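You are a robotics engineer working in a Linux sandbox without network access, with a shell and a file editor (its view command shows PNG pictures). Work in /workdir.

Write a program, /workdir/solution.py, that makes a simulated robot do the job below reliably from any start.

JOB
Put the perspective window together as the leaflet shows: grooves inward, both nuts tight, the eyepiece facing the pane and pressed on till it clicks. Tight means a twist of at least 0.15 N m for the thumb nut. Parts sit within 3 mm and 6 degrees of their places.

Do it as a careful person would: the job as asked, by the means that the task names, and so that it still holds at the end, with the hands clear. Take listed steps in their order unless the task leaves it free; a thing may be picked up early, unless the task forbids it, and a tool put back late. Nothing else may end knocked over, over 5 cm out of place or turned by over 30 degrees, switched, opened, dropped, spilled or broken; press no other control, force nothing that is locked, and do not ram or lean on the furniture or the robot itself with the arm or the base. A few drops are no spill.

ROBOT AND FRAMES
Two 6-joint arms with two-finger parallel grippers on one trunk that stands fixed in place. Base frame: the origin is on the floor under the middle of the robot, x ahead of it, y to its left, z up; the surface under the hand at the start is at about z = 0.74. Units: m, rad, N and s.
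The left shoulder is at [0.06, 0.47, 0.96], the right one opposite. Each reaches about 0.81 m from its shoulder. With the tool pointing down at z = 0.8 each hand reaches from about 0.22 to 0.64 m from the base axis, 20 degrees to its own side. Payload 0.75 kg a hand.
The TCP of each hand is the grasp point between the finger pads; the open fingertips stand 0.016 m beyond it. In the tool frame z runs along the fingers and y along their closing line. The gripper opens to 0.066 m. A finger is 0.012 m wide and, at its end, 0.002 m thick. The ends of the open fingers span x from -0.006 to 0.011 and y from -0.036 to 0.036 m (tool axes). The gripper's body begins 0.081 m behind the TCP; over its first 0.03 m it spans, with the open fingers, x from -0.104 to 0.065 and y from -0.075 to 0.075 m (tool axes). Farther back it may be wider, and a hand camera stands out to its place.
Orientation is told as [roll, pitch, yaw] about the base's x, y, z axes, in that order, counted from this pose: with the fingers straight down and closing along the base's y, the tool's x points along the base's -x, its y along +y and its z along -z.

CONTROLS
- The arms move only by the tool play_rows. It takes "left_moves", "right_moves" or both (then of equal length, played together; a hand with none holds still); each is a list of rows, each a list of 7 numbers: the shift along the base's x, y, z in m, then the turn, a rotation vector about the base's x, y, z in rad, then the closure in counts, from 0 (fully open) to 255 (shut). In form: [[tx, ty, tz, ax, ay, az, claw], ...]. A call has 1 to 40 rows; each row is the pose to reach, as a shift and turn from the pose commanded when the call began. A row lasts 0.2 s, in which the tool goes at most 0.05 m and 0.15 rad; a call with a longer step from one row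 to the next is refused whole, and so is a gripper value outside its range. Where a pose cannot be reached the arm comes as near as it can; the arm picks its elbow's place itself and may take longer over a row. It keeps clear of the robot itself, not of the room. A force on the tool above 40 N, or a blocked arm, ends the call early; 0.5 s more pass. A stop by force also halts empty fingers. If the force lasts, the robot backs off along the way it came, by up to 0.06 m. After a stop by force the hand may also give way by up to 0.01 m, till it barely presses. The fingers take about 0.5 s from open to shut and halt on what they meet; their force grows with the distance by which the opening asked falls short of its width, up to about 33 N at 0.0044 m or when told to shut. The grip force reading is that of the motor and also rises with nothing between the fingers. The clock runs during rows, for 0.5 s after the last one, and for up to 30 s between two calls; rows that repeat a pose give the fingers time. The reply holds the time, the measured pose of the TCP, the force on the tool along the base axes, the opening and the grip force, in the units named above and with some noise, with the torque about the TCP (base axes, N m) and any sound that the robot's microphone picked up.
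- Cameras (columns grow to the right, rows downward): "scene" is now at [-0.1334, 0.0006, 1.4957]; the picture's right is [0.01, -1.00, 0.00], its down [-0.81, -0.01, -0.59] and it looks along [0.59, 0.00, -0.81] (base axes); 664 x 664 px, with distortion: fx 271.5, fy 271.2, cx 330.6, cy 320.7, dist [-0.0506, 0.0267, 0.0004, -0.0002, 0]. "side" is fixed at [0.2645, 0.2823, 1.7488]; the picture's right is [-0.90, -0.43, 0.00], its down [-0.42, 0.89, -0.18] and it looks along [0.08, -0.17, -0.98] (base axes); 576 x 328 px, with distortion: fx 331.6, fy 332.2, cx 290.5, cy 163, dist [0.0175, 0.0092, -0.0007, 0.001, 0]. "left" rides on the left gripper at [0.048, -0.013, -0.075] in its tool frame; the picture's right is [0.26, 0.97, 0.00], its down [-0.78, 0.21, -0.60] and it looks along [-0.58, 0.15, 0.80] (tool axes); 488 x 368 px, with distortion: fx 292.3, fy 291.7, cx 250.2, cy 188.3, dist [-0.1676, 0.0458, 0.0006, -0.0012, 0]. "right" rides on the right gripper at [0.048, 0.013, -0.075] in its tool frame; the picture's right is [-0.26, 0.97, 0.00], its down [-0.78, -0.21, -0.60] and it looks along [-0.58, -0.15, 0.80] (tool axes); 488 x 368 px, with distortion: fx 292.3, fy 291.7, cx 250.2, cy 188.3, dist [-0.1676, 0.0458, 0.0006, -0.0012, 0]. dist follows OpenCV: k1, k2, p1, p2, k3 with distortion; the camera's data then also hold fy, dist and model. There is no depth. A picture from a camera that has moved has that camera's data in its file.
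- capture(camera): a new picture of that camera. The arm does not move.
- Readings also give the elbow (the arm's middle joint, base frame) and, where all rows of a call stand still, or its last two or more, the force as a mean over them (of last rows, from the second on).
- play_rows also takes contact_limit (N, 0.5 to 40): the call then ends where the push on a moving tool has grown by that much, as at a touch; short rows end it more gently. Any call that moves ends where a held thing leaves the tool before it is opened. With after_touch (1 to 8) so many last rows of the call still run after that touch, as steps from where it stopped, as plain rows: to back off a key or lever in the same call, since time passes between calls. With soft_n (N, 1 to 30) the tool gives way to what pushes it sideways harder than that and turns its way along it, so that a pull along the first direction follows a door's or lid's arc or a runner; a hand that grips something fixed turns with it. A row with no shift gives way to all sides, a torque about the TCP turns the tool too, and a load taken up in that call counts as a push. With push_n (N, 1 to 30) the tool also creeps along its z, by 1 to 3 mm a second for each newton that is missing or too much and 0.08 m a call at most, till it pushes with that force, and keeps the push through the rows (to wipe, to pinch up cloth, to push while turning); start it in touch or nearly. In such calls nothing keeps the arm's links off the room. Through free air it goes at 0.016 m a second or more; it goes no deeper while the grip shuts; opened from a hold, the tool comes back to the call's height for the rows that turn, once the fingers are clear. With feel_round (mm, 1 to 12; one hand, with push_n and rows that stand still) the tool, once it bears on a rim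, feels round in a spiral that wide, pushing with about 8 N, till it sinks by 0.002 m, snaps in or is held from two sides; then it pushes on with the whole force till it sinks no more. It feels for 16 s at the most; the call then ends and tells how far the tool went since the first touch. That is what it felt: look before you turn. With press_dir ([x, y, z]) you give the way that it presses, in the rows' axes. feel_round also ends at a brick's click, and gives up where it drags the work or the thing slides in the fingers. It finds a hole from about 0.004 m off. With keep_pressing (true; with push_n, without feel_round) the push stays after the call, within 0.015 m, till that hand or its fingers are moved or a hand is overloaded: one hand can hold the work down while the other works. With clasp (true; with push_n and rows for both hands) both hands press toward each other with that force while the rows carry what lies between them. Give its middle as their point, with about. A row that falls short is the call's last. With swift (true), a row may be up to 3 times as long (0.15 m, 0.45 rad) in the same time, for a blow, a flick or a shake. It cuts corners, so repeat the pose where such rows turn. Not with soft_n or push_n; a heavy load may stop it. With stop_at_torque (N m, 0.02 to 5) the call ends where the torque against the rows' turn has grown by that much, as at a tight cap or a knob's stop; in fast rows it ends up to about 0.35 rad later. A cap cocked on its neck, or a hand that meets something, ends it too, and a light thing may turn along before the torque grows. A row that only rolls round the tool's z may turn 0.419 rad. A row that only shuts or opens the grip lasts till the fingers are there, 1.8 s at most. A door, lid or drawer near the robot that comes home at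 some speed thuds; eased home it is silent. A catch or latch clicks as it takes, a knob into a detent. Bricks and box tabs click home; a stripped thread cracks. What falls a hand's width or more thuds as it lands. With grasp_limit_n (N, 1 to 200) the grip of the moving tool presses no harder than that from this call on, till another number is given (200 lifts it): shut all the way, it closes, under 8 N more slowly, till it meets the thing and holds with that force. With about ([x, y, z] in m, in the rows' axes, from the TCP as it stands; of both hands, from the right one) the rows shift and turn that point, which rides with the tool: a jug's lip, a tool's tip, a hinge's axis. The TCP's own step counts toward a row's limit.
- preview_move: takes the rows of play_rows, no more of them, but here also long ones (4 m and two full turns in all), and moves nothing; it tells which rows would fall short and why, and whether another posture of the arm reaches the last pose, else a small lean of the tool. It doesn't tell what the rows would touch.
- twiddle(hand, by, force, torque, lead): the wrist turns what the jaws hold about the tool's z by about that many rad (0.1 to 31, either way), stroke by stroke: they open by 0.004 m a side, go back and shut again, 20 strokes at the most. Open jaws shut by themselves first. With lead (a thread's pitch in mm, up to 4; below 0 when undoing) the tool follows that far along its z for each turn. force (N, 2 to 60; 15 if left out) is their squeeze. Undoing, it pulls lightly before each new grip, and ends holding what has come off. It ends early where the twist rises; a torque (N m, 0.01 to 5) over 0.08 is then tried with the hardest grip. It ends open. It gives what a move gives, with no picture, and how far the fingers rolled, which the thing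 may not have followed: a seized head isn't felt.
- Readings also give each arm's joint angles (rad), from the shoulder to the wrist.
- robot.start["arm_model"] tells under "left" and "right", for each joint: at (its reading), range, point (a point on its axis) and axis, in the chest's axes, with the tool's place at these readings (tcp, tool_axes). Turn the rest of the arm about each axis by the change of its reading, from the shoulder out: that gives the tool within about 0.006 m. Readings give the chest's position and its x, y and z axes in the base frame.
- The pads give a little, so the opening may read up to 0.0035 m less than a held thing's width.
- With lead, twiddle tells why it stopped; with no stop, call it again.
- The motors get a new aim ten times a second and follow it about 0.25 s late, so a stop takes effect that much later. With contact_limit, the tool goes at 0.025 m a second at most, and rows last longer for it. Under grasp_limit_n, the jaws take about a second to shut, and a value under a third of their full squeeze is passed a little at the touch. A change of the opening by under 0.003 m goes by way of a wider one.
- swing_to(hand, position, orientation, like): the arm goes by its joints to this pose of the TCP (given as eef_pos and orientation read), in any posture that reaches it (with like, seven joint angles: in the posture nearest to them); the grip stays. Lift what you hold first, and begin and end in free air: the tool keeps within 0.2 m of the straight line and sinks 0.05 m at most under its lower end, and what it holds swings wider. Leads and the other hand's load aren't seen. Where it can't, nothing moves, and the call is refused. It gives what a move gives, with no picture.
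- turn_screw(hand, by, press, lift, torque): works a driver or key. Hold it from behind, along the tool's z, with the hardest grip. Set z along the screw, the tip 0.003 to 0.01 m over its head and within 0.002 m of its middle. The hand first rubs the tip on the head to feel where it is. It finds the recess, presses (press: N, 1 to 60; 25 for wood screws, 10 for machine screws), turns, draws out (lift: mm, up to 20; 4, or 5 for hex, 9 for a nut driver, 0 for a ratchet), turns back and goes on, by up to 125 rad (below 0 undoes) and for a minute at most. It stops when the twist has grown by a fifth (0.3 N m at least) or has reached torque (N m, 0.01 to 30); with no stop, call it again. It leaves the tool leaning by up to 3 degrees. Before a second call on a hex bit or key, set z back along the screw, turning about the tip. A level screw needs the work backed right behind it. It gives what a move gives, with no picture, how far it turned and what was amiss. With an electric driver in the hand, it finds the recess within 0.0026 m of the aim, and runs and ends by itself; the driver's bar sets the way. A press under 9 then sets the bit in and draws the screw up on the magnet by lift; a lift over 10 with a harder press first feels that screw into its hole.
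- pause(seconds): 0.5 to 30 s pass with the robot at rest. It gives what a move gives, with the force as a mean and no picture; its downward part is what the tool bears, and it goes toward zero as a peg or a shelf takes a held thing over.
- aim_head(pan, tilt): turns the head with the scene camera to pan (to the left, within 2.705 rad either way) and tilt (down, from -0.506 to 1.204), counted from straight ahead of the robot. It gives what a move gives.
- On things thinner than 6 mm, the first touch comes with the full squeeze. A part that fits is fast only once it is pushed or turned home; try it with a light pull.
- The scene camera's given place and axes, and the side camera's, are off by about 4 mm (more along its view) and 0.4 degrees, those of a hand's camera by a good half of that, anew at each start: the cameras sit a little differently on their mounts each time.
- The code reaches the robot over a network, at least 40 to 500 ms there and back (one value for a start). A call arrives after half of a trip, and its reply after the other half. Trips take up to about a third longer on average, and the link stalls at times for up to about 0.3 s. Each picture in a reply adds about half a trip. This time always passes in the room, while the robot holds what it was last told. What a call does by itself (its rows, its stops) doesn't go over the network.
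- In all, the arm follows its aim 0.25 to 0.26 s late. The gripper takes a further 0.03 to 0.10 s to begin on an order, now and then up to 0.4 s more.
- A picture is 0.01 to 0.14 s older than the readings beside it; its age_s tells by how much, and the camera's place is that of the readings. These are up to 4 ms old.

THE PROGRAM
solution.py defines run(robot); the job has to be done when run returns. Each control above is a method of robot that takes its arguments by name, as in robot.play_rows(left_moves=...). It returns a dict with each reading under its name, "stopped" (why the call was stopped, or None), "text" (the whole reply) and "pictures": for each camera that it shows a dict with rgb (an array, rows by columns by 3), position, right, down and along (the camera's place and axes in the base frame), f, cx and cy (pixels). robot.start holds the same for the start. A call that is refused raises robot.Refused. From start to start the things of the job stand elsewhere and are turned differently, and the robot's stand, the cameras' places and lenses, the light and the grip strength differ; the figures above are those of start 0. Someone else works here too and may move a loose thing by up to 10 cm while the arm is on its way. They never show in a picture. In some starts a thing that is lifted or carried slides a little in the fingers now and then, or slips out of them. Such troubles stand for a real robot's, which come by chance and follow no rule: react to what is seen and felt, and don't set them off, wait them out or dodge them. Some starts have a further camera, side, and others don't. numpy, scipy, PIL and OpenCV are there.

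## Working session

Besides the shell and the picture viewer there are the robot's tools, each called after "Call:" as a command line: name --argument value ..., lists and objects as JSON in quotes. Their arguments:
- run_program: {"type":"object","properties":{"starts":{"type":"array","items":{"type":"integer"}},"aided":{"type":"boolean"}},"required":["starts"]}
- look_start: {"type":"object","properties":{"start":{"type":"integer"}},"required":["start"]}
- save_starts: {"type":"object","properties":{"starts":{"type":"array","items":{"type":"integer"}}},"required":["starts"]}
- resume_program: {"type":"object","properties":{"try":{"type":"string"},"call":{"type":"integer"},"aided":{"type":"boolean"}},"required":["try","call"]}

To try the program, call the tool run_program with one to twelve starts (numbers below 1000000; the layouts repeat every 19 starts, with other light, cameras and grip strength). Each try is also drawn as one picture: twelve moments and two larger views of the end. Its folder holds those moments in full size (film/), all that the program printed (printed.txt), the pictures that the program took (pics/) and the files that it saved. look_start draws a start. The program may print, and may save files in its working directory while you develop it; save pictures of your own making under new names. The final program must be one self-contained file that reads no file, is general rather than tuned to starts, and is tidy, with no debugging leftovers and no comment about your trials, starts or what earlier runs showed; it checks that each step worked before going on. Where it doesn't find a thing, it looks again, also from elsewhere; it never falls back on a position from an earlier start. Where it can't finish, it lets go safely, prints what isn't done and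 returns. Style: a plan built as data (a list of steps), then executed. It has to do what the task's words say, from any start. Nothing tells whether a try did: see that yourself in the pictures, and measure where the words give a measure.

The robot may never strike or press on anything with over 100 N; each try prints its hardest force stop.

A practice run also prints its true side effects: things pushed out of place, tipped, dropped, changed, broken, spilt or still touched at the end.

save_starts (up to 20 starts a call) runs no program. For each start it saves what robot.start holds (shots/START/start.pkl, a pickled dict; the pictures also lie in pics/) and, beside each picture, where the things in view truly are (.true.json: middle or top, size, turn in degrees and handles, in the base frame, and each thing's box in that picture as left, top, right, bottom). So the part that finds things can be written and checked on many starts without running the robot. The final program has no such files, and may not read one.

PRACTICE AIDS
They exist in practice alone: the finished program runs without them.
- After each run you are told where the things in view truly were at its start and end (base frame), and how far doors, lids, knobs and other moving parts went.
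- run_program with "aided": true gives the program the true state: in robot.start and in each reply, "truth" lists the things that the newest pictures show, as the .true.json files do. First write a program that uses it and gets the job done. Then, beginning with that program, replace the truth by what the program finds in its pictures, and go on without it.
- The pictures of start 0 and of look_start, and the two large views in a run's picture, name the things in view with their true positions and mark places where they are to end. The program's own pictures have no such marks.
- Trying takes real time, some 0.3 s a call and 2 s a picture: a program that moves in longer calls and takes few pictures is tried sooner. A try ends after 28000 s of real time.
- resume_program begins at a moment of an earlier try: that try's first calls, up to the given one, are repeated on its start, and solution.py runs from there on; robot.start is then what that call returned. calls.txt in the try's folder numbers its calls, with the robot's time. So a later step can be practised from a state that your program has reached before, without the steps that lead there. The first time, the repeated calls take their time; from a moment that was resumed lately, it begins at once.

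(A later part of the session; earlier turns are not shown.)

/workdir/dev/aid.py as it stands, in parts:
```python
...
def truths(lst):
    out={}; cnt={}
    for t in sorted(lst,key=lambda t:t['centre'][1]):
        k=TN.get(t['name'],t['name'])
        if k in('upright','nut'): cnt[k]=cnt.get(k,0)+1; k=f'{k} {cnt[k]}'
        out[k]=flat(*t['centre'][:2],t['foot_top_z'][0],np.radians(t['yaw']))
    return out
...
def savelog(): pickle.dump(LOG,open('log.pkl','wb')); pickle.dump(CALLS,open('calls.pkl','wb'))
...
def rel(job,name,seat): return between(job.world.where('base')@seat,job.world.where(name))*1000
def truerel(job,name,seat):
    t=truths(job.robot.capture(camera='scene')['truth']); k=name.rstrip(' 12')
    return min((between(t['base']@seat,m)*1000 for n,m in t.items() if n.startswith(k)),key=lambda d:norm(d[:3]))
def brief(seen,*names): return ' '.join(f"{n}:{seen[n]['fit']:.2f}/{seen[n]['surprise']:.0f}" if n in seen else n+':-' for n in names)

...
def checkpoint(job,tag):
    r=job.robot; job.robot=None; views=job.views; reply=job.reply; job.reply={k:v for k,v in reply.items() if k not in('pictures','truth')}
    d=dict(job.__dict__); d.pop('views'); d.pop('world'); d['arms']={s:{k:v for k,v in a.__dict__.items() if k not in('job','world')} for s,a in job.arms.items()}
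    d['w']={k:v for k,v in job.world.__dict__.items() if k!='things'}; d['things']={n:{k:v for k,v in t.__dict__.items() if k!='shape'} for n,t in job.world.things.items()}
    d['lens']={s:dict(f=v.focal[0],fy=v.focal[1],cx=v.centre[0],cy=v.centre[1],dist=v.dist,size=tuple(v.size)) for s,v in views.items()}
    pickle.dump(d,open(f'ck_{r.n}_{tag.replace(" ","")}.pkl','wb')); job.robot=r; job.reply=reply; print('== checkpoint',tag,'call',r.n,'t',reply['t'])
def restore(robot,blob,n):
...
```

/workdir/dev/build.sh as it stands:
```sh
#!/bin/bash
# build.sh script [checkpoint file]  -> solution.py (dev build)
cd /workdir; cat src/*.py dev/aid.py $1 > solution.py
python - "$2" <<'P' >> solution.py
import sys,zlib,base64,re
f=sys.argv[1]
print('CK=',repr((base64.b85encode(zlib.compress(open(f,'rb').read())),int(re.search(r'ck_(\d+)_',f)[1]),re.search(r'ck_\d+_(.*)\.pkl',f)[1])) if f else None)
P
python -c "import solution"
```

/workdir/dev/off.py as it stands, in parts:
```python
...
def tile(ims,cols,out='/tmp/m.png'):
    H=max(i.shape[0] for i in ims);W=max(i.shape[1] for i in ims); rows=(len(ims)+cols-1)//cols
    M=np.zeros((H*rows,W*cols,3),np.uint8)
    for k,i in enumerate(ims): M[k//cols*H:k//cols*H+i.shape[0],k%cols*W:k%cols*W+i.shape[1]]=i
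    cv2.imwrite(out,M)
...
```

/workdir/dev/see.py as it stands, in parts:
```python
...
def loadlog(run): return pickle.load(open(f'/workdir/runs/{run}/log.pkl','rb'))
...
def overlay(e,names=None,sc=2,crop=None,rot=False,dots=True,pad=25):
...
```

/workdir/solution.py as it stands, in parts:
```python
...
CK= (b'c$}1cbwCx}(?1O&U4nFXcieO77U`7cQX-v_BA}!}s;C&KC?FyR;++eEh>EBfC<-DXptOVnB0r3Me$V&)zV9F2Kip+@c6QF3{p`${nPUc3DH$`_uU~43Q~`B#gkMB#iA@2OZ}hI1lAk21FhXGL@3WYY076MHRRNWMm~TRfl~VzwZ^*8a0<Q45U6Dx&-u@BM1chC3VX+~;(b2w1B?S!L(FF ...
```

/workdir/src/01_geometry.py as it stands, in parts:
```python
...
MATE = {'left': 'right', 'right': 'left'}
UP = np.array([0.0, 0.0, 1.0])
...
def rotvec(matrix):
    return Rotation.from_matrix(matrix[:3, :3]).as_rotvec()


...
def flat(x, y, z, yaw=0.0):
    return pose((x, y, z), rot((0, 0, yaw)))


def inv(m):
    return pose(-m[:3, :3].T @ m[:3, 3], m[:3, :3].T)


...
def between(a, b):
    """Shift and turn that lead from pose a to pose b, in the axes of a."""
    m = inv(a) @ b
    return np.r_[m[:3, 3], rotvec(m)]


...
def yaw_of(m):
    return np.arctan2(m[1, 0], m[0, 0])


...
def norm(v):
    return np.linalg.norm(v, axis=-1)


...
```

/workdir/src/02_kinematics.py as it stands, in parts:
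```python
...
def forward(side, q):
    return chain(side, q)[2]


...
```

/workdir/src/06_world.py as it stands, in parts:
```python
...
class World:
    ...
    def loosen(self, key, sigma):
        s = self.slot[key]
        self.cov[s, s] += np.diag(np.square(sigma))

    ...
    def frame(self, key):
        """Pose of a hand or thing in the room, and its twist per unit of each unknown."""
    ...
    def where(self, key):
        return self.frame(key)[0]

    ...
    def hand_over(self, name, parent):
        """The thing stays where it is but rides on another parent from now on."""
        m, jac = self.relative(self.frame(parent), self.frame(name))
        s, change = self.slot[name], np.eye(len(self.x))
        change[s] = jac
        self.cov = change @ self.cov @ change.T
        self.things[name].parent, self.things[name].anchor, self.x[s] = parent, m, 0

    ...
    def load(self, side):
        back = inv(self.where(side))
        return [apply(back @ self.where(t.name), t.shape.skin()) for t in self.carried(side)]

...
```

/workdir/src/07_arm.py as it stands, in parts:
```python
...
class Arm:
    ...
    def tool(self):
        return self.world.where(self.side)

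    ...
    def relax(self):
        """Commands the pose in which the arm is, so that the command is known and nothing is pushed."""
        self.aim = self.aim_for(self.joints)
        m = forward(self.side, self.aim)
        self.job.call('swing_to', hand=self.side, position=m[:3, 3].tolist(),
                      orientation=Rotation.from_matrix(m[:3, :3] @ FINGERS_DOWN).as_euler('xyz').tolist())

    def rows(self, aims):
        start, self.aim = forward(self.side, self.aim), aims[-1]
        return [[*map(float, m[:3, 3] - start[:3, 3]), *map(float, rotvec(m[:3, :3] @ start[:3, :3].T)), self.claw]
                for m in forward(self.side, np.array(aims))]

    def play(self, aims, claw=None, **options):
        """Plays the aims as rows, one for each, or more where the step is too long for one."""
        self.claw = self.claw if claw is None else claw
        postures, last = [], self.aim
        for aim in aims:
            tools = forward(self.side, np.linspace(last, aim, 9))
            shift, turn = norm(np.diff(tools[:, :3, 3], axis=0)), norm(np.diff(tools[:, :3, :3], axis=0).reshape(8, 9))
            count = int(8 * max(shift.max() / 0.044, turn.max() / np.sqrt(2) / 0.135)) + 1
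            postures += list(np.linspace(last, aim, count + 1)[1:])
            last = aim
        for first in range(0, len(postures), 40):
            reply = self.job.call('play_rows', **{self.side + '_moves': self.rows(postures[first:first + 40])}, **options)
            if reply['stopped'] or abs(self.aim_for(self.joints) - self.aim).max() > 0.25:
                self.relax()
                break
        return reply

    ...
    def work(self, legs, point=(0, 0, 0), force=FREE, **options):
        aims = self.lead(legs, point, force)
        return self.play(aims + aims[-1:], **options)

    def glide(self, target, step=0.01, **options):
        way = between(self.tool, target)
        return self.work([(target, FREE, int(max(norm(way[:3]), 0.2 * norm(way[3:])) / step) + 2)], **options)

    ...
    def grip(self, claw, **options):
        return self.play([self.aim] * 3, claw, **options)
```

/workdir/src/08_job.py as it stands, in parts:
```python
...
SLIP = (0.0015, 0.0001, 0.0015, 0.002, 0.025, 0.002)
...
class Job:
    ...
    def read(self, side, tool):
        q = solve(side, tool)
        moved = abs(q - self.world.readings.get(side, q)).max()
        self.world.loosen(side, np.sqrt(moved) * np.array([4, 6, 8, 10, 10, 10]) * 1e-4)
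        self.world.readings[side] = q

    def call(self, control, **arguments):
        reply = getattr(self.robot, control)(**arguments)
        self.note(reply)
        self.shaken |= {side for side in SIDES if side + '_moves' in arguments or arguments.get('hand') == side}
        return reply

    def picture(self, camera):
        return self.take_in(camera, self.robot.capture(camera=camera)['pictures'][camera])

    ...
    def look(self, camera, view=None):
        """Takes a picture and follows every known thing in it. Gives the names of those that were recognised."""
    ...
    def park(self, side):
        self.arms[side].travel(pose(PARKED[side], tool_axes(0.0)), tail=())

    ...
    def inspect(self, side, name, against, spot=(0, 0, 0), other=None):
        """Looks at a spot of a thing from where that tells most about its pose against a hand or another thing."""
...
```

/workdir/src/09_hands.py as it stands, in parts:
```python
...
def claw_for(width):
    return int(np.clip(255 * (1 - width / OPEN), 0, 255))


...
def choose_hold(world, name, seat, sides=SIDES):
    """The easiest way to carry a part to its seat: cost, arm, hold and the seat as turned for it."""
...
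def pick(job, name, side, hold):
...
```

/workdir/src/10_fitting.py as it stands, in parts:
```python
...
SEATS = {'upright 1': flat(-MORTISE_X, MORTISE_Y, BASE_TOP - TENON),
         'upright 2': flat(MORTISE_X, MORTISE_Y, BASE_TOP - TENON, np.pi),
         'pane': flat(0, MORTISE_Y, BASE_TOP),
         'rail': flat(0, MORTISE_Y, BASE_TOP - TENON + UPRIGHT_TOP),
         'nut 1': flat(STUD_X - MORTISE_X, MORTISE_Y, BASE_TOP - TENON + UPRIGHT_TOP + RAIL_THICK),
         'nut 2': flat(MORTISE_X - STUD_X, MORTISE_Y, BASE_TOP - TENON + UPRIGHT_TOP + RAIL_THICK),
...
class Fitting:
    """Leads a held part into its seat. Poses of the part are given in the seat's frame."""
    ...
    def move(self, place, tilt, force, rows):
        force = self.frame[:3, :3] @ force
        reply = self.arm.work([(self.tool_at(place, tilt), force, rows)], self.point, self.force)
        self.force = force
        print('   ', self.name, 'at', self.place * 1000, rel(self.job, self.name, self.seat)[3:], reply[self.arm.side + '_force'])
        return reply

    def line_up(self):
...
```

Call:
resume_program --try "019_start6" --call 74 --aided true

```text
start 6: the program ran to its end; ended at 323 s after 65 calls; force stops 0; side effects: none; picture: runs/020_start6/film.png
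truly, at the start (base frame, m): window base middle [0.4, -0.013, 0.751], turned 96.0 degrees; grooved upright middle [0.426, 0.348, 0.825], turned -173.0 degrees; grooved upright middle [0.432, 0.293, 0.825], turned -173.0 degrees; grid pane middle [0.447, -0.311, 0.805], turned -101.0 degrees; top rail middle [0.304, -0.343, 0.759], turned -113.0 degrees; sight post middle [0.627, 0.153, 0.769], turned -174.0 degrees; thumb nut middle [0.495, 0.161, 0.747], turned 35.0 degrees; thumb nut middle [0.27, 0.072, 0.747], turned 73.0 degrees; eyepiece middle [0.549, -0.05, 0.76], turned 53.0 degrees; pane holder middle [0.447, -0.311, 0.753], turned -101.0 degrees; upright holder middle [0.432, 0.293, 0.751], turned -83.0 degrees; rail rest middle [0.304, -0.343, 0.747], turned -113.0 degrees; leaflet middle [0.732, -0.103, 0.873], turned -99.0 degrees
truly, at the end (base frame, m): window base middle [0.399, -0.009, 0.751], turned 94.0 degrees; grooved upright middle [0.345, 0.063, 0.825], turned -86.0 degrees; grooved upright middle [0.356, -0.088, 0.825], turned 94.0 degrees; grid pane middle [0.351, -0.013, 0.821], turned -86.0 degrees; top rail middle [0.35, -0.013, 0.887], turned -86.0 degrees; sight post middle [0.627, 0.153, 0.769], turned -174.0 degrees; thumb nut middle [0.495, 0.161, 0.747], turned 35.0 degrees; thumb nut middle [0.27, 0.072, 0.747], turned 73.0 degrees; eyepiece middle [0.549, -0.05, 0.76], turned 53.0 degrees; pane holder middle [0.446, -0.311, 0.753], turned -102.0 degrees; upright holder middle [0.432, 0.293, 0.751], turned -83.0 degrees; rail rest middle [0.304, -0.343, 0.747], turned -113.0 degrees; leaflet middle [0.732, -0.103, 0.873], turned -99.0 degrees
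== checkpoint pane call 74 t 173.6
pane right 0.07 [-0.1  0.  -1. ]
width 3.2 pane:- [ 0.4  0.   0.7 -0.4  2.2 -0. ]
pane:- base:0.81/2 [ -3.4  -1.  131.3]
pane:0.86/2 base:0.92/1 [ -3.3  -2.7 131. ] [0.3 0.5 0.2 4.1 2.2 4.5]
pane:0.85/0 base:0.91/0 [ -1.9  -0.4 122.8] [0.3 0.4 0.2 3.4 2.2 3.7]
pane:- base:0.81/1 [ -2.5  -0.2 123.1] [0.3 0.4 0.2 3.5 2.2 3.8]
    pane at [ -3.2   1.5 120.5] [ 0.3 54.7 -1. ] [7.9, 10.9, 3.0]
    pane at [  0.    0.6 114.8] [ 0.2 49.5  1.6] [9.5, 14.2, 1.7]
    pane at [  2.    0.6 111. ] [-9.7 -5.3 -6. ] [-8.0, -11.7, -4.8]
    pane at [1.  0.5 0. ] [-4.3  1.2  1.6] [0.5, 1.9, 6.5]
    pane at [ 0.6  0.5 -0.1] [-1.3  3.5 -5.7] [6.9, 8.7, 1.3]
    pane at [1.  0.2 0.2] [-2.3  1.3 -0.7] [2.0, 3.6, -2.3]
pane:0.77/2 base:0.59/0 [0.4 0.3 0.5]
true [ 0.6 -0.2  0.   0.  -0.   0. ]
== checkpoint rail call 106 t 246.6
rail right 0.09 [ 0.  0. -1.]
width 18.8 rail:0.71/2 [ 1.  -0.7  0.2 -0.7  0.1  0.5]
rail:0.62/1 base:0.96/1 [-1.5  0.8 30.1]
rail:0.84/4 base:0.61/0 [ 0.7  0.3 30.4] [0.4 0.2 0.3 6.8 3.  2.1]
rail:0.84/0 base:0.59/0 [ 1.3 -0.6 22.6] [0.5 0.3 0.3 6.4 3.9 2.8]
rail:0.64/3 base:0.97/0 [ 0.5 -0.7 23. ] [0.4 0.2 0.3 6.1 3.1 1.9]
    rail at [-1.4 -0.2 20.8] [-1.1  4.2  4.6] [8.4, 14.2, 1.4]
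    rail at [-0.3  0.3 21. ] [ 2.8  3.2 -0.2] [4.6, 8.0, 1.2]
    rail at [-0.5  0.2 19.3] [ 2.8  3.3 -2.1] [-0.1, 2.4, 1.4]
    rail at [ 2.2 -2.1 13.3] [-10.8 -14.2  -1.5] [-7.4, -10.8, -1.6]
    rail at [ 1.5 -1.1  0.7] [ 2.8  5.3 -0.6] [8.6, 13.7, 1.3]
    rail at [ 2.7 -1.1  0.5] [ 3.5 -0.7  0.4] [8.4, 13.3, 1.9]
    rail at [ 2.3 -2.1  3.1] [-2.4 -0.5 -0. ] [-4.6, -6.2, -2.6]
rail:0.68/1 base:0.57/0 [ 0.1 -0.1 -0.7]
true [ 0.6 -1.2  0.   0.   0.   0. ]
== checkpoint nut 1 call 139 t 321.3
```

```bash
cd /workdir
cat > dev/x10.py <<'E'
def run(robot):
  try:
    job=restore(robot,*CK[:2]); w=job.world; name='nut 2'
    cost,side,hold,end=choose_hold(w,name,w.where('base')@SEATS[name]); seat=inv(w.where('base'))@end; arm=job.arms[side]
    print(name,side,round(cost,2),hold[:3,2]); job.park(MATE[side])
    job.inspect(side,name,side,(0,0,.01))
    pick(job,name,side,hold); print('width',arm.width*1000,brief(job.look(side),name),between(hold,inv(w.where(name))@arm.tool)*1000)
    f=Fitting(job,name,seat); f.line_up(); checkpoint(job,'lined'); f.move(.010*UP,0,-1.5*UP,5); f.move(.009*UP,0,-3*UP,4)
    print(brief(job.look(MATE[side]),name),f.place*1000)
    for k in range(4):
        r=job.call('twiddle',hand=side,by=12.6 if k<3 else 31,lead=1.0,torque=0.25); print(f.place*1000,arm.width,r[side+'_force'],r[side+'_torque'],'true',truerel(job,name,seat)[:3])
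        job.picture(MATE[side])
  finally: savelog()
E
dev/build.sh dev/x10.py runs/020_start6/ck_139_nut1.pkl; head -3 runs/020_start6/calls.txt; tail -2 runs/020_start6/calls.txt
```

```text
1 0.9 s swing_to
2 1.8 s swing_to
3 6.6 s play_rows
138 321.5 s capture
139 322.7 s capture
```

Call:
resume_program --try "020_start6" --call 139 --aided true

```text
start 6: the program ran to its end; ended at 551 s after 36 calls; force stops 0; side effects: pw nut0 is still touched; picture: runs/021_start6/film.png
truly, at the start (base frame, m): window base middle [0.4, -0.013, 0.751], turned 96.0 degrees; grooved upright middle [0.426, 0.348, 0.825], turned -173.0 degrees; grooved upright middle [0.432, 0.293, 0.825], turned -173.0 degrees; grid pane middle [0.447, -0.311, 0.805], turned -101.0 degrees; top rail middle [0.304, -0.343, 0.759], turned -113.0 degrees; sight post middle [0.627, 0.153, 0.769], turned -174.0 degrees; thumb nut middle [0.495, 0.161, 0.747], turned 35.0 degrees; thumb nut middle [0.27, 0.072, 0.747], turned 73.0 degrees; eyepiece middle [0.549, -0.05, 0.76], turned 53.0 degrees; pane holder middle [0.447, -0.311, 0.753], turned -101.0 degrees; upright holder middle [0.432, 0.293, 0.751], turned -83.0 degrees; rail rest middle [0.304, -0.343, 0.747], turned -113.0 degrees; leaflet middle [0.732, -0.103, 0.873], turned -99.0 degrees
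truly, at the end (base frame, m): window base middle [0.423, -0.004, 0.751], turned 109.0 degrees; grooved upright middle [0.356, 0.054, 0.826], turned -71.0 degrees; grooved upright middle [0.405, -0.09, 0.826], turned 109.0 degrees; grid pane middle [0.381, -0.019, 0.822], turned -71.0 degrees; top rail middle [0.383, -0.018, 0.887], turned -71.0 degrees; sight post middle [0.627, 0.153, 0.769], turned -174.0 degrees; thumb nut middle [0.359, 0.058, 0.905], turned -153.0 degrees; thumb nut middle [0.27, 0.072, 0.747], turned 73.0 degrees; eyepiece middle [0.549, -0.05, 0.76], turned 53.0 degrees; upright holder middle [0.432, 0.293, 0.751], turned -83.0 degrees; leaflet middle [0.732, -0.103, 0.873], turned -99.0 degrees; pane holder middle [0.446, -0.311, 0.753], turned -102.0 degrees; rail rest middle [0.304, -0.343, 0.747], turned -113.0 degrees
nut 2 left 0.01 [ 0.  0. -1.]
width 23.2 nut 2:0.76/1 [ 0.6  0.1 -0.4 -0.8 22.2 -1.7]
nut 2:0.69/1 base:0.91/1 [-0.2 -1.4 19.4]
nut 2:0.89/4 base:0.76/1 [-0.7 -0.8 20.2] [ 0.3  0.3  0.2  7.9  7.3 32.1]
nut 2:0.60/1 base:0.77/1 [ 0.2 -0.4 14.1] [ 0.3  0.3  0.4 10.5  7.8 32.1]
nut 2:0.88/3 base:0.74/0 [-0.1 -0.1 14.7] [ 0.3  0.3  0.2  8.8  7.1 32.1]
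== checkpoint lined call 160 t 367.4
    nut 2 at [-0.2  0.6 12. ] [-3.2  1.  -1.5] [-1.0, 1.6, 1.4]
    nut 2 at [-0.1  1.   8.9] [ 1.4  2.9 -1.5] [-2.6, 5.8, 0.6]
nut 2:0.80/0 [-0.1  0.7  8.8]
   [454.2] twiddle {'hand': 'left', 'by': 12.6, 'lead': 1.0, 'torque': 0.25} stopped: None | fingers rolled: 2.478 ; strokes: 5
[-4.  -2.5 -8.5] 0.0656 [1.3, -1.5, 2.8] [0.13, 0.04, -0.03] true [0.3 0.4 6. ]
   [521.0] twiddle {'hand': 'left', 'by': 12.6, 'lead': 1.0, 'torque': 0.25} stopped: None | fingers rolled: 0.244 ; strokes: 3
[ -7.   -4.9 -26.8] 0.0656 [0.8, -0.4, 1.3] [-0.08, 0.01, 0.11] true [0.2 0.1 6. ]
   [547.8] twiddle {'hand': 'left', 'by': 12.6, 'lead': 1.0, 'torque': 0.25} stopped: the grip shut on nothing | fingers rolled: 0.0 ; strokes: 0
[-16.2  -7.7 -31.4] 0.0 [-0.5, 2.6, -0.2] [0.08, 0.09, -0.08] true [7.7 0.5 5. ]
   [550.4] twiddle {'hand': 'left', 'by': 31, 'lead': 1.0, 'torque': 0.25} stopped: the jaws are shut, and hold nothing | fingers rolled: 0.0 ; strokes: 0
[-16.2  -7.8 -31.5] 0.0 [-0.7, 1.9, 1.5] [0.09, 0.1, -0.04] true [7.7 0.5 5. ]
```

```bash
cd /workdir; python dev/see.py 021_start6 | cut -c1-120; python - <<'E'
from dev.calls import *
from dev.see import *
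C=load('021_start6')
for c in C[-6:-1]: r=c['r']; print(c['c'],r['t'],r['left_eef_pos'],r['left_orientation'],r['left_joint angles'],r['left_width'],[ (k,v) for k,v in r.items() if not k.startswith(('left','right','chest','head','text','t'))])
L=loadlog('021_start6')
tile([overlay(L[i],sc=1.4,rot=True,dots=i==7) for i in (7,8,9,10)],2)
E
```

```text
0 331.0 left base:0.76/3 upright holder:0.60/2 post:0.74/0 nut 2:0.90/0
1 334.9 left base:0.59/0 upright holder:0.90/0 post:0.81/0 nut 2:0.92/0
2 346.1 left base:0.66/0 upright holder:0.89/0 nut 2:0.76/1
3 351.2 left base:0.91/1 upright holder:0.95/0 pane holder:0.95/1 rail:0.32/4 upright 2:0.80/3 post:0.80/1 nut 2:0.69/1
4 356.4 right base:0.76/1 upright holder:0.94/1 rail:0.85/1 upright 1:0.75/1 upright 2:0.49/1 pane:0.62/6 nut 1:0.40/0 n
5 367.4 left base:0.77/1 pane holder:0.94/1 rail:0.44/1 upright 2:0.79/5 post:0.78/1 nut 2:0.60/1
6 367.4 right base:0.74/0 upright holder:0.94/1 rail:0.84/0 upright 1:0.71/0 upright 2:0.51/1 pane:0.60/0 nut 1:0.40/0 n
7 372.4 right base:0.74/0 upright holder:0.95/0 rail:0.83/0 upright 1:0.72/0 upright 2:0.51/1 pane:0.61/0 nut 1:0.40/0 n
8 454.2 right 
9 521.0 right 
10 547.8 right 
11 550.4 right 
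play_rows 370.7 [0.3447, 0.0681, 0.9224] [0.005, -0.005, -1.103] [0.956, 0.515, 0.0, 1.29, -0.005, 1.332, -0.147] 0.0228 [('stopped', None)]
play_rows 372.4 [0.3448, 0.0684, 0.9193] [0.005, 0.0, -1.103] [0.956, 0.522, 0.0, 1.29, -0.005, 1.33, -0.147] 0.0228 [('stopped', None)]
twiddle 454.2 [0.3416, 0.0628, 0.9021] [-0.019, 0.0, 2.241] [0.974, 0.548, 0.0, 1.306, -0.019, 1.29, -3.065] 0.0656 [('stopped', None), ('fingers rolled', 2.478), ('strokes', 5)]
twiddle 521.0 [0.3387, 0.0595, 0.8838] [-0.044, -0.028, 2.224] [0.991, 0.592, 0.0, 1.292, -0.042, 1.288, -3.058] 0.0656 [('stopped', None), ('fingers rolled', 0.244), ('strokes', 3)]
twiddle 547.8 [0.3303, 0.0567, 0.8792] [-0.054, 0.021, -3.074] [1.009, 0.593, 0.0, 1.306, -0.047, 1.281, -2.051] 0.0 [('stopped', 'the grip shut on nothing'), ('fingers rolled', 0.0), ('strokes', 0)]
```

View /tmp/m.png

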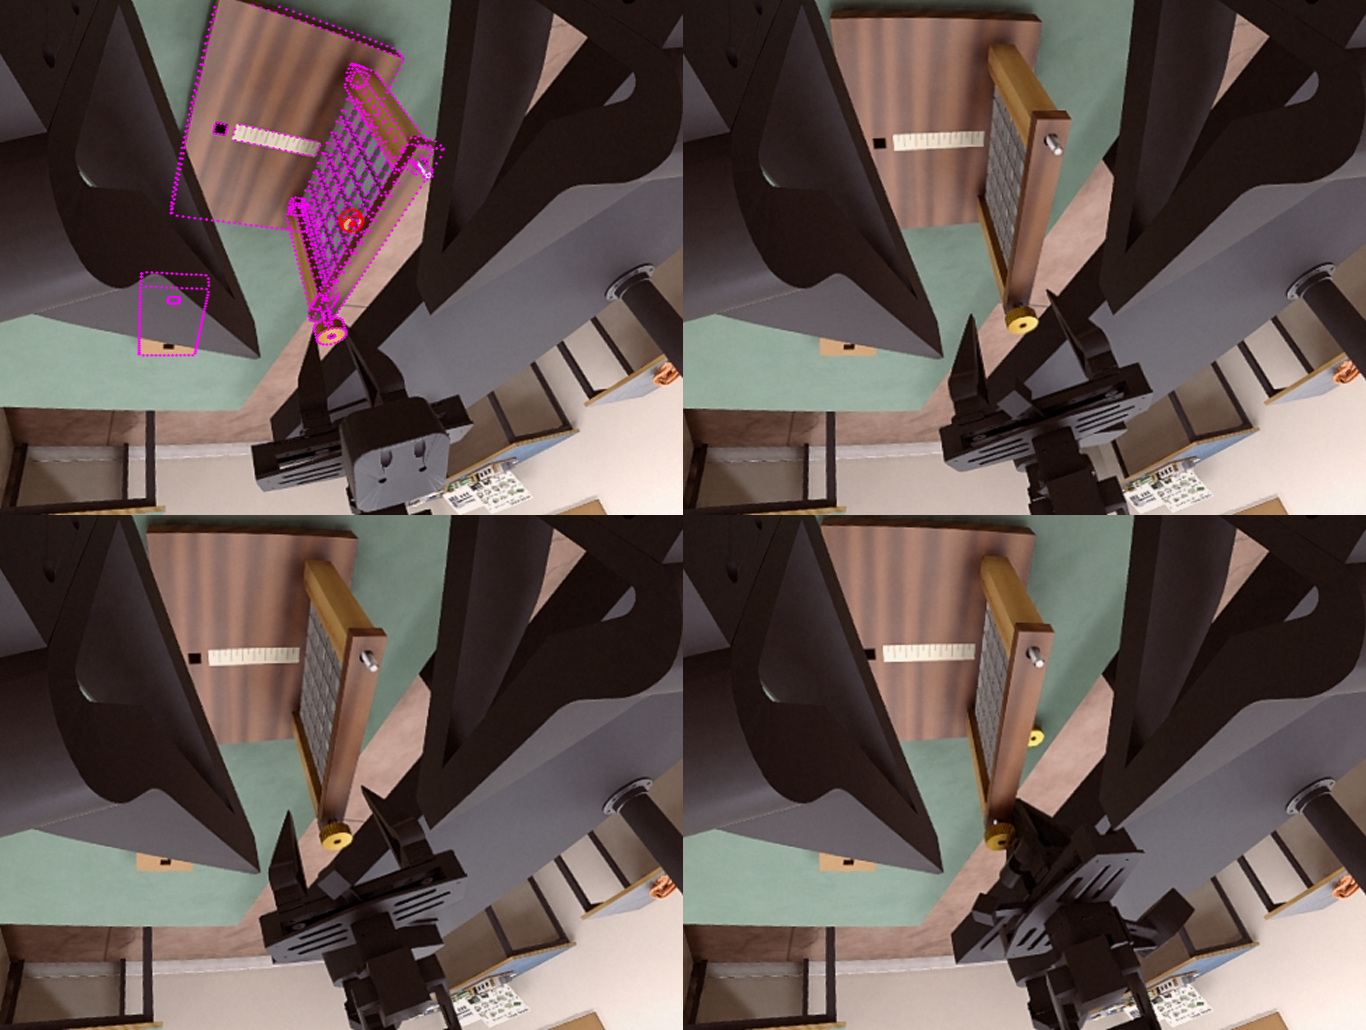

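```bash
cd /workdir
python - <<'E'
p='/workdir/src/07_arm.py'; s=open(p).read()
a=s.index('    def rows(self'); b=s.index('    def play(')
s=s[:a]+'''    def rows(self, aims):
        start, self.aim, turn, rows = forward(self.side, self.aim), aims[-1], np.zeros(3), []
        for m in forward(self.side, np.array(aims)):
            short = rotvec(m[:3, :3] @ start[:3, :3].T)
            turn = min(short, short * (1 - 2 * np.pi / max(norm(short), 1e-9)), key=lambda v: norm(v - turn))
            rows.append([*map(float, m[:3, 3] - start[:3, 3]), *map(float, turn), self.claw])
        return rows

    def roll(self, angle, step=0.4, **options):
        """Turns the last joint alone to an angle."""
        end = np.r_[self.aim[:5], angle]
        aims = np.linspace(self.aim, end, int(abs(angle - self.aim[5]) / step) + 2)[1:]
        reply = self.job.call('play_rows', **{self.side + '_moves': self.rows([*aims, end])}, **options)
        if reply['stopped']:
            self.relax()
        return reply

'''+s[b:]
open(p,'w').write(s)
E
cat > dev/x11.py <<'E'
def run(robot):
  try:
    job=restore(robot,*CK[:2]); w=job.world; name='nut 2'; side='left'; arm=job.arms[side]
    seat=SEATS[name]@flat(0,0,0,yaw_of(inv(w.where('base')@SEATS[name])@w.where(name)))
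    f=Fitting(job,name,seat); f.move(.010*UP,0,-1.5*UP,5); f.move(.008*UP,0,-2*UP,4)
    z=lambda:(arm.tool[:3,3]-f.frame[:3,3])*1000
    for k in range(12):
        arm.grip(255,grasp_limit_n=15); wd=arm.width; z0=z()
        r=arm.roll(2.8); z1=z(); lag=arm.aim[5]-w.readings[side][5]
        w.hand_over(name,'base'); arm.grip(claw_for(.036)); arm.roll(-2.8)
        w.loosen(name,(.001,.001,.002,.02,.02,.1)); w.loosen('base',(.001,.001,0,0,0,.01)); s=job.look('right')
        print(k,'w',round(wd*1000,1),z0,z1,'lag',round(lag*1000),'Tz',r['left_torque'][2],r['left_force'],brief(s,name,'base'),rel(job,name,seat)[:5],'base yaw',round(np.degrees(yaw_of(w.where('base'))),1),job.reply['t'])
        g=arm.tool.copy(); g[2,3]=w.where(name)[2,3]+.0205-.0005; 
        if abs(g[2,3]-arm.tool[2,3])>.001: arm.glide(g)
        if k in(5,8): checkpoint(job,f's{k}')
        if lag>.03: break
  finally: savelog()
E
dev/build.sh dev/x11.py runs/021_start6/ck_160_lined.pkl
```

```text
(no output)
```

Call:
resume_program --try "021_start6" --call 160 --aided true

```text
start 6: the program ran to its end; ended at 530 s after 73 calls; force stops 0; side effects: pw nut0 is still touched; picture: runs/022_start6/film.png
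truly, at the start (base frame, m): window base middle [0.4, -0.013, 0.751], turned 96.0 degrees; grooved upright middle [0.426, 0.348, 0.825], turned -173.0 degrees; grooved upright middle [0.432, 0.293, 0.825], turned -173.0 degrees; grid pane middle [0.447, -0.311, 0.805], turned -101.0 degrees; top rail middle [0.304, -0.343, 0.759], turned -113.0 degrees; sight post middle [0.627, 0.153, 0.769], turned -174.0 degrees; thumb nut middle [0.495, 0.161, 0.747], turned 35.0 degrees; thumb nut middle [0.27, 0.072, 0.747], turned 73.0 degrees; eyepiece middle [0.549, -0.05, 0.76], turned 53.0 degrees; pane holder middle [0.447, -0.311, 0.753], turned -101.0 degrees; upright holder middle [0.432, 0.293, 0.751], turned -83.0 degrees; rail rest middle [0.304, -0.343, 0.747], turned -113.0 degrees; leaflet middle [0.732, -0.103, 0.873], turned -99.0 degrees
truly, at the end (base frame, m): window base middle [0.413, -0.01, 0.751], turned 83.0 degrees; grooved upright middle [0.376, 0.076, 0.826], turned -99.0 degrees; grooved upright middle [0.358, -0.075, 0.829], turned 83.0 degrees; grid pane middle [0.367, 0.0, 0.825], turned -97.0 degrees; top rail middle [0.369, 0.004, 0.892], turned -96.0 degrees; sight post middle [0.627, 0.153, 0.769], turned -174.0 degrees; thumb nut middle [0.377, 0.083, 0.899], turned 174.0 degrees; thumb nut middle [0.27, 0.072, 0.747], turned 73.0 degrees; eyepiece middle [0.549, -0.05, 0.76], turned 53.0 degrees; upright holder middle [0.432, 0.293, 0.751], turned -83.0 degrees; leaflet middle [0.732, -0.103, 0.873], turned -99.0 degrees; pane holder middle [0.446, -0.311, 0.753], turned -102.0 degrees; rail rest middle [0.304, -0.343, 0.747], turned -113.0 degrees
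    nut 2 at [ 0.4 -0.1 12.4] [-4.3 -1.6 -1.2] [0.0, -0.7, 2.3]
    nut 2 at [ 0.4 -0.1 10.1] [-6.1 -2.4  0.8] [1.9, -1.4, 3.5]
0 w 23.2 [-0.3  0.8 29.9] [-1.   1.3 27.3] lag 3 Tz 0.1 [-3.4, 3.8, 0.8] nut 2:0.86/1 base:0.74/0 [-1.4  2.   5.4  1.3 11.7] base yaw 94.4 381.1
1 w 23.2 [-1.4  0.2 26.2] [-1.8  0.8 25.9] lag 6 Tz 0.13 [0.3, -2.2, 0.0] nut 2:0.79/1 base:0.74/0 [ -1.7   2.1   4.4 -22.5  20.5] base yaw 94.4 394.2
2 w 23.2 [-1.7 -0.3 25.4] [-2.   0.4 25.1] lag 4 Tz 0.18 [-1.8, 2.2, -0.7] nut 2:0.76/1 base:0.74/0 [ -1.9   2.3   3.3 -39.2  29.5] base yaw 94.4 407.3
3 w 24.0 [-1.  -1.2 24.4] [-1.4 -0.2 23.9] lag 9 Tz 0.1 [2.6, -4.1, 1.9] nut 2:0.75/0 base:0.74/0 [ -2.2   2.7   2.1 -43.   23. ] base yaw 94.4 421.0
4 w 24.0 [-1.  -1.  23.6] [-1.2 -1.6 22.9] lag 12 Tz 0.13 [0.0, 0.5, -0.2] nut 2:0.80/0 base:0.73/0 [ -2.5   3.2   0.7 -47.4  18.3] base yaw 94.4 434.4
5 w 24.0 [-1.1 -1.2 22. ] [-1.4 -1.6 21.3] lag 8 Tz 0.15 [0.2, -1.2, 0.6] nut 2:0.79/0 base:0.74/0 [ -2.5   3.8  -0.4 -48.5  16.6] base yaw 94.4 447.6
== checkpoint s5 call 198 t 450.0
6 w 24.4 [-1.3 -1.3 20.7] [-1.6 -1.  20.3] lag 9 Tz 0.14 [2.8, -5.2, 2.8] nut 2:0.84/0 base:0.74/0 [ -2.8   4.4  -1.8 -40.5  12.1] base yaw 94.5 461.1
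7 w 24.0 [-1.4 -1.3 19.9] [-0.6 -0.8 19.5] lag 8 Tz 0.21 [-2.2, 2.7, 1.0] nut 2:0.82/0 base:0.75/0 [ -3.2   5.   -2.9 -36.   14.7] base yaw 94.3 474.8
   [480.2] play_rows {} stopped: stopped in row 9 (left hand): the held thing left the tool; the commanded pose is now the measured one | 
8 w 24.0 [-1.7  1.  17.9] [-2.   2.9 17.8] lag 5 Tz -0.12 [-1.4, 1.6, -0.7] nut 2:- base:- [ -3.2   5.   -2.9 -36.   14.7] base yaw 94.3 484.9
== checkpoint s8 call 216 t 487.8
9 w 0.0 [-3.4  1.  18.5] [-3.   1.7 18. ] lag 8 Tz 0.11 [-1.9, 1.3, -0.5] nut 2:- base:- [ -3.2   5.   -2.9 -36.   14.7] base yaw 94.3 499.2
10 w 0.0 [-3.9  1.6 18.2] [-2.1  1.7 18.2] lag 10 Tz 0.1 [3.3, -4.8, 1.1] nut 2:- base:- [ -3.2   5.   -2.9 -36.   14.7] base yaw 94.3 513.0
11 w 0.0 [-2.1  0.1 18.1] [-1.2  0.  17.6] lag 5 Tz 0.09 [3.8, -6.8, 1.4] nut 2:- base:- [ -3.2   5.   -2.9 -36.   14.7] base yaw 94.3 527.8
```

```bash
cd /workdir
cat > dev/x12.py <<'E'
def tru(job):
    t=truths(job.robot.capture(camera='scene')['truth']); n=max((m for k,m in t.items() if k.startswith('nut')),key=lambda m:m[2,3])
    return 'nut',n[:3,3]*1000,round(np.degrees(yaw_of(n))),'base',round(np.degrees(yaw_of(t['base'])))
def run(robot):
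  try:
    job=restore(robot,*CK[:2]); w=job.world; name='nut 2'; side='left'; arm=job.arms[side]
    fr=w.where('base')@SEATS[name]; z=lambda:(arm.tool[:3,3]-fr[:3,3])*1000
    print(*tru(job))
    for k in range(4):
        arm.grip(255,grasp_limit_n=5); wd=arm.width; z0=z(); gf=job.reply['left_gripper_force']
        r=arm.roll(2.8); z1=z(); lag=arm.aim[5]-w.readings[side][5]
        arm.grip(claw_for(.036)); arm.roll(-2.8)
        print(k,'w',round(wd*1000,1),gf,z0,z1,'lag',round(lag*1000),'Tz',r['left_torque'][2],*tru(job))
    checkpoint(job,'down')
    arm.grip(255,grasp_limit_n=200); arm.work([(arm.tool,-15*UP,5)]); print(z(),job.reply['left_force'],job.reply['left_gripper_force'])
    for k in range(14):
        r=arm.roll(arm.aim[5]+.06,.02); lag=arm.aim[5]-w.readings[side][5]
        print(k,z(),'q6',round(np.degrees(w.readings[side][5]),1),'lag',round(lag*1000),'Tz',r['left_torque'][2],*(tru(job) if k%2 else ()))
        if r['left_torque'][2]>.7: break
  finally: savelog()
E
dev/build.sh dev/x12.py runs/022_start6/ck_198_s5.pkl
```

```text
(no output)
```

Call:
resume_program --try "022_start6" --call 198 --aided true

```text
start 6: the program ran to its end; ended at 522 s after 47 calls; force stops 0; side effects: pw nut0 is still touched; picture: runs/023_start6/film.png
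truly, at the start (base frame, m): window base middle [0.4, -0.013, 0.751], turned 96.0 degrees; grooved upright middle [0.426, 0.348, 0.825], turned -173.0 degrees; grooved upright middle [0.432, 0.293, 0.825], turned -173.0 degrees; grid pane middle [0.447, -0.311, 0.805], turned -101.0 degrees; top rail middle [0.304, -0.343, 0.759], turned -113.0 degrees; sight post middle [0.627, 0.153, 0.769], turned -174.0 degrees; thumb nut middle [0.495, 0.161, 0.747], turned 35.0 degrees; thumb nut middle [0.27, 0.072, 0.747], turned 73.0 degrees; eyepiece middle [0.549, -0.05, 0.76], turned 53.0 degrees; pane holder middle [0.447, -0.311, 0.753], turned -101.0 degrees; upright holder middle [0.432, 0.293, 0.751], turned -83.0 degrees; rail rest middle [0.304, -0.343, 0.747], turned -113.0 degrees; leaflet middle [0.732, -0.103, 0.873], turned -99.0 degrees
truly, at the end (base frame, m): window base middle [0.393, -0.012, 0.751], turned 89.0 degrees; grooved upright middle [0.346, 0.066, 0.826], turned -95.0 degrees; grooved upright middle [0.343, -0.087, 0.826], turned 89.0 degrees; grid pane middle [0.344, -0.012, 0.822], turned -91.0 degrees; top rail middle [0.344, -0.01, 0.888], turned -91.0 degrees; sight post middle [0.627, 0.153, 0.769], turned -174.0 degrees; thumb nut middle [0.346, 0.07, 0.899], turned -174.0 degrees; thumb nut middle [0.27, 0.072, 0.747], turned 73.0 degrees; eyepiece middle [0.549, -0.05, 0.76], turned 53.0 degrees; upright holder middle [0.432, 0.293, 0.751], turned -83.0 degrees; leaflet middle [0.732, -0.103, 0.873], turned -99.0 degrees; pane holder middle [0.446, -0.311, 0.753], turned -102.0 degrees; rail rest middle [0.304, -0.343, 0.747], turned -113.0 degrees
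nut [345.  67. 893.] 53 base 94
0 w 24.8 4.2 [-1.1 -1.3 20.9] [-1.6 -0.9 20.2] lag 12 Tz 0.13 nut [345.  67. 893.] 110 base 94
   [468.3] play_rows {} stopped: stopped in row 15 (left hand): the held thing left the tool; the commanded pose is now the measured one | 
1 w 23.6 6.7 [-2.2 -0.  19.4] [-0.6 -0.2 19.6] lag 2 Tz -0.15 nut [345.  67. 892.] -151 base 94
   [479.1] play_rows {} stopped: stopped in row 5 (left hand): the held thing left the tool; the commanded pose is now the measured one | 
2 w 24.0 3.3 [-1.1  0.3 21.4] [-3.8 -2.2 21.9] lag 2 Tz -0.09 nut [347.  68. 892.] -152 base 93
   [488.6] play_rows {} stopped: stopped in row 5 (left hand): the held thing left the tool; the commanded pose is now the measured one | 
3 w 23.6 6.4 [-3.3 -1.6 22.8] [-4.2 -2.2 23.2] lag 4 Tz -0.17 nut [347.  68. 892.] -153 base 93
== checkpoint down call 222 t 493.2
[-3.5 -1.5 23.5] [1.6, -2.1, 10.7] 32.8
0 [-2.2 -0.4 23.4] q6 -157.6 lag 10 Tz 0.28
1 [-1.5  0.2 23. ] q6 -154.0 lag 7 Tz 0.33 nut [344.  70. 892.] -154 base 93
2 [-1.3  0.5 22.9] q6 -150.8 lag 12 Tz 0.35
3 [-1.2  0.6 22.8] q6 -147.5 lag 15 Tz 0.34 nut [345.  69. 892.] -157 base 93
4 [-1.2  0.7 22.6] q6 -144.3 lag 18 Tz 0.38
5 [-1.2  0.7 22.5] q6 -140.7 lag 16 Tz 0.39 nut [345.  69. 892.] -162 base 93
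6 [-1.4  0.6 22.5] q6 -137.2 lag 14 Tz 0.41
7 [-1.8  0.3 22.5] q6 -133.7 lag 13 Tz 0.39 nut [345.  70. 892.] -163 base 93
8 [-2.1 -0.  22.4] q6 -130.3 lag 14 Tz 0.33
9 [-2.5 -0.2 22.4] q6 -126.9 lag 15 Tz 0.4 nut [345.  70. 892.] -166 base 92
10 [-2.7 -0.1 22.5] q6 -123.3 lag 11 Tz 0.45
11 [-2.7 -0.2 22.4] q6 -120.3 lag 20 Tz 0.46 nut [345.  70. 892.] -172 base 91
12 [-2.8 -0.5 22.4] q6 -116.7 lag 16 Tz 0.3
13 [-3.2 -1.  22.3] q6 -113.1 lag 14 Tz 0.28 nut [346.  70. 892.] -174 base 89
```

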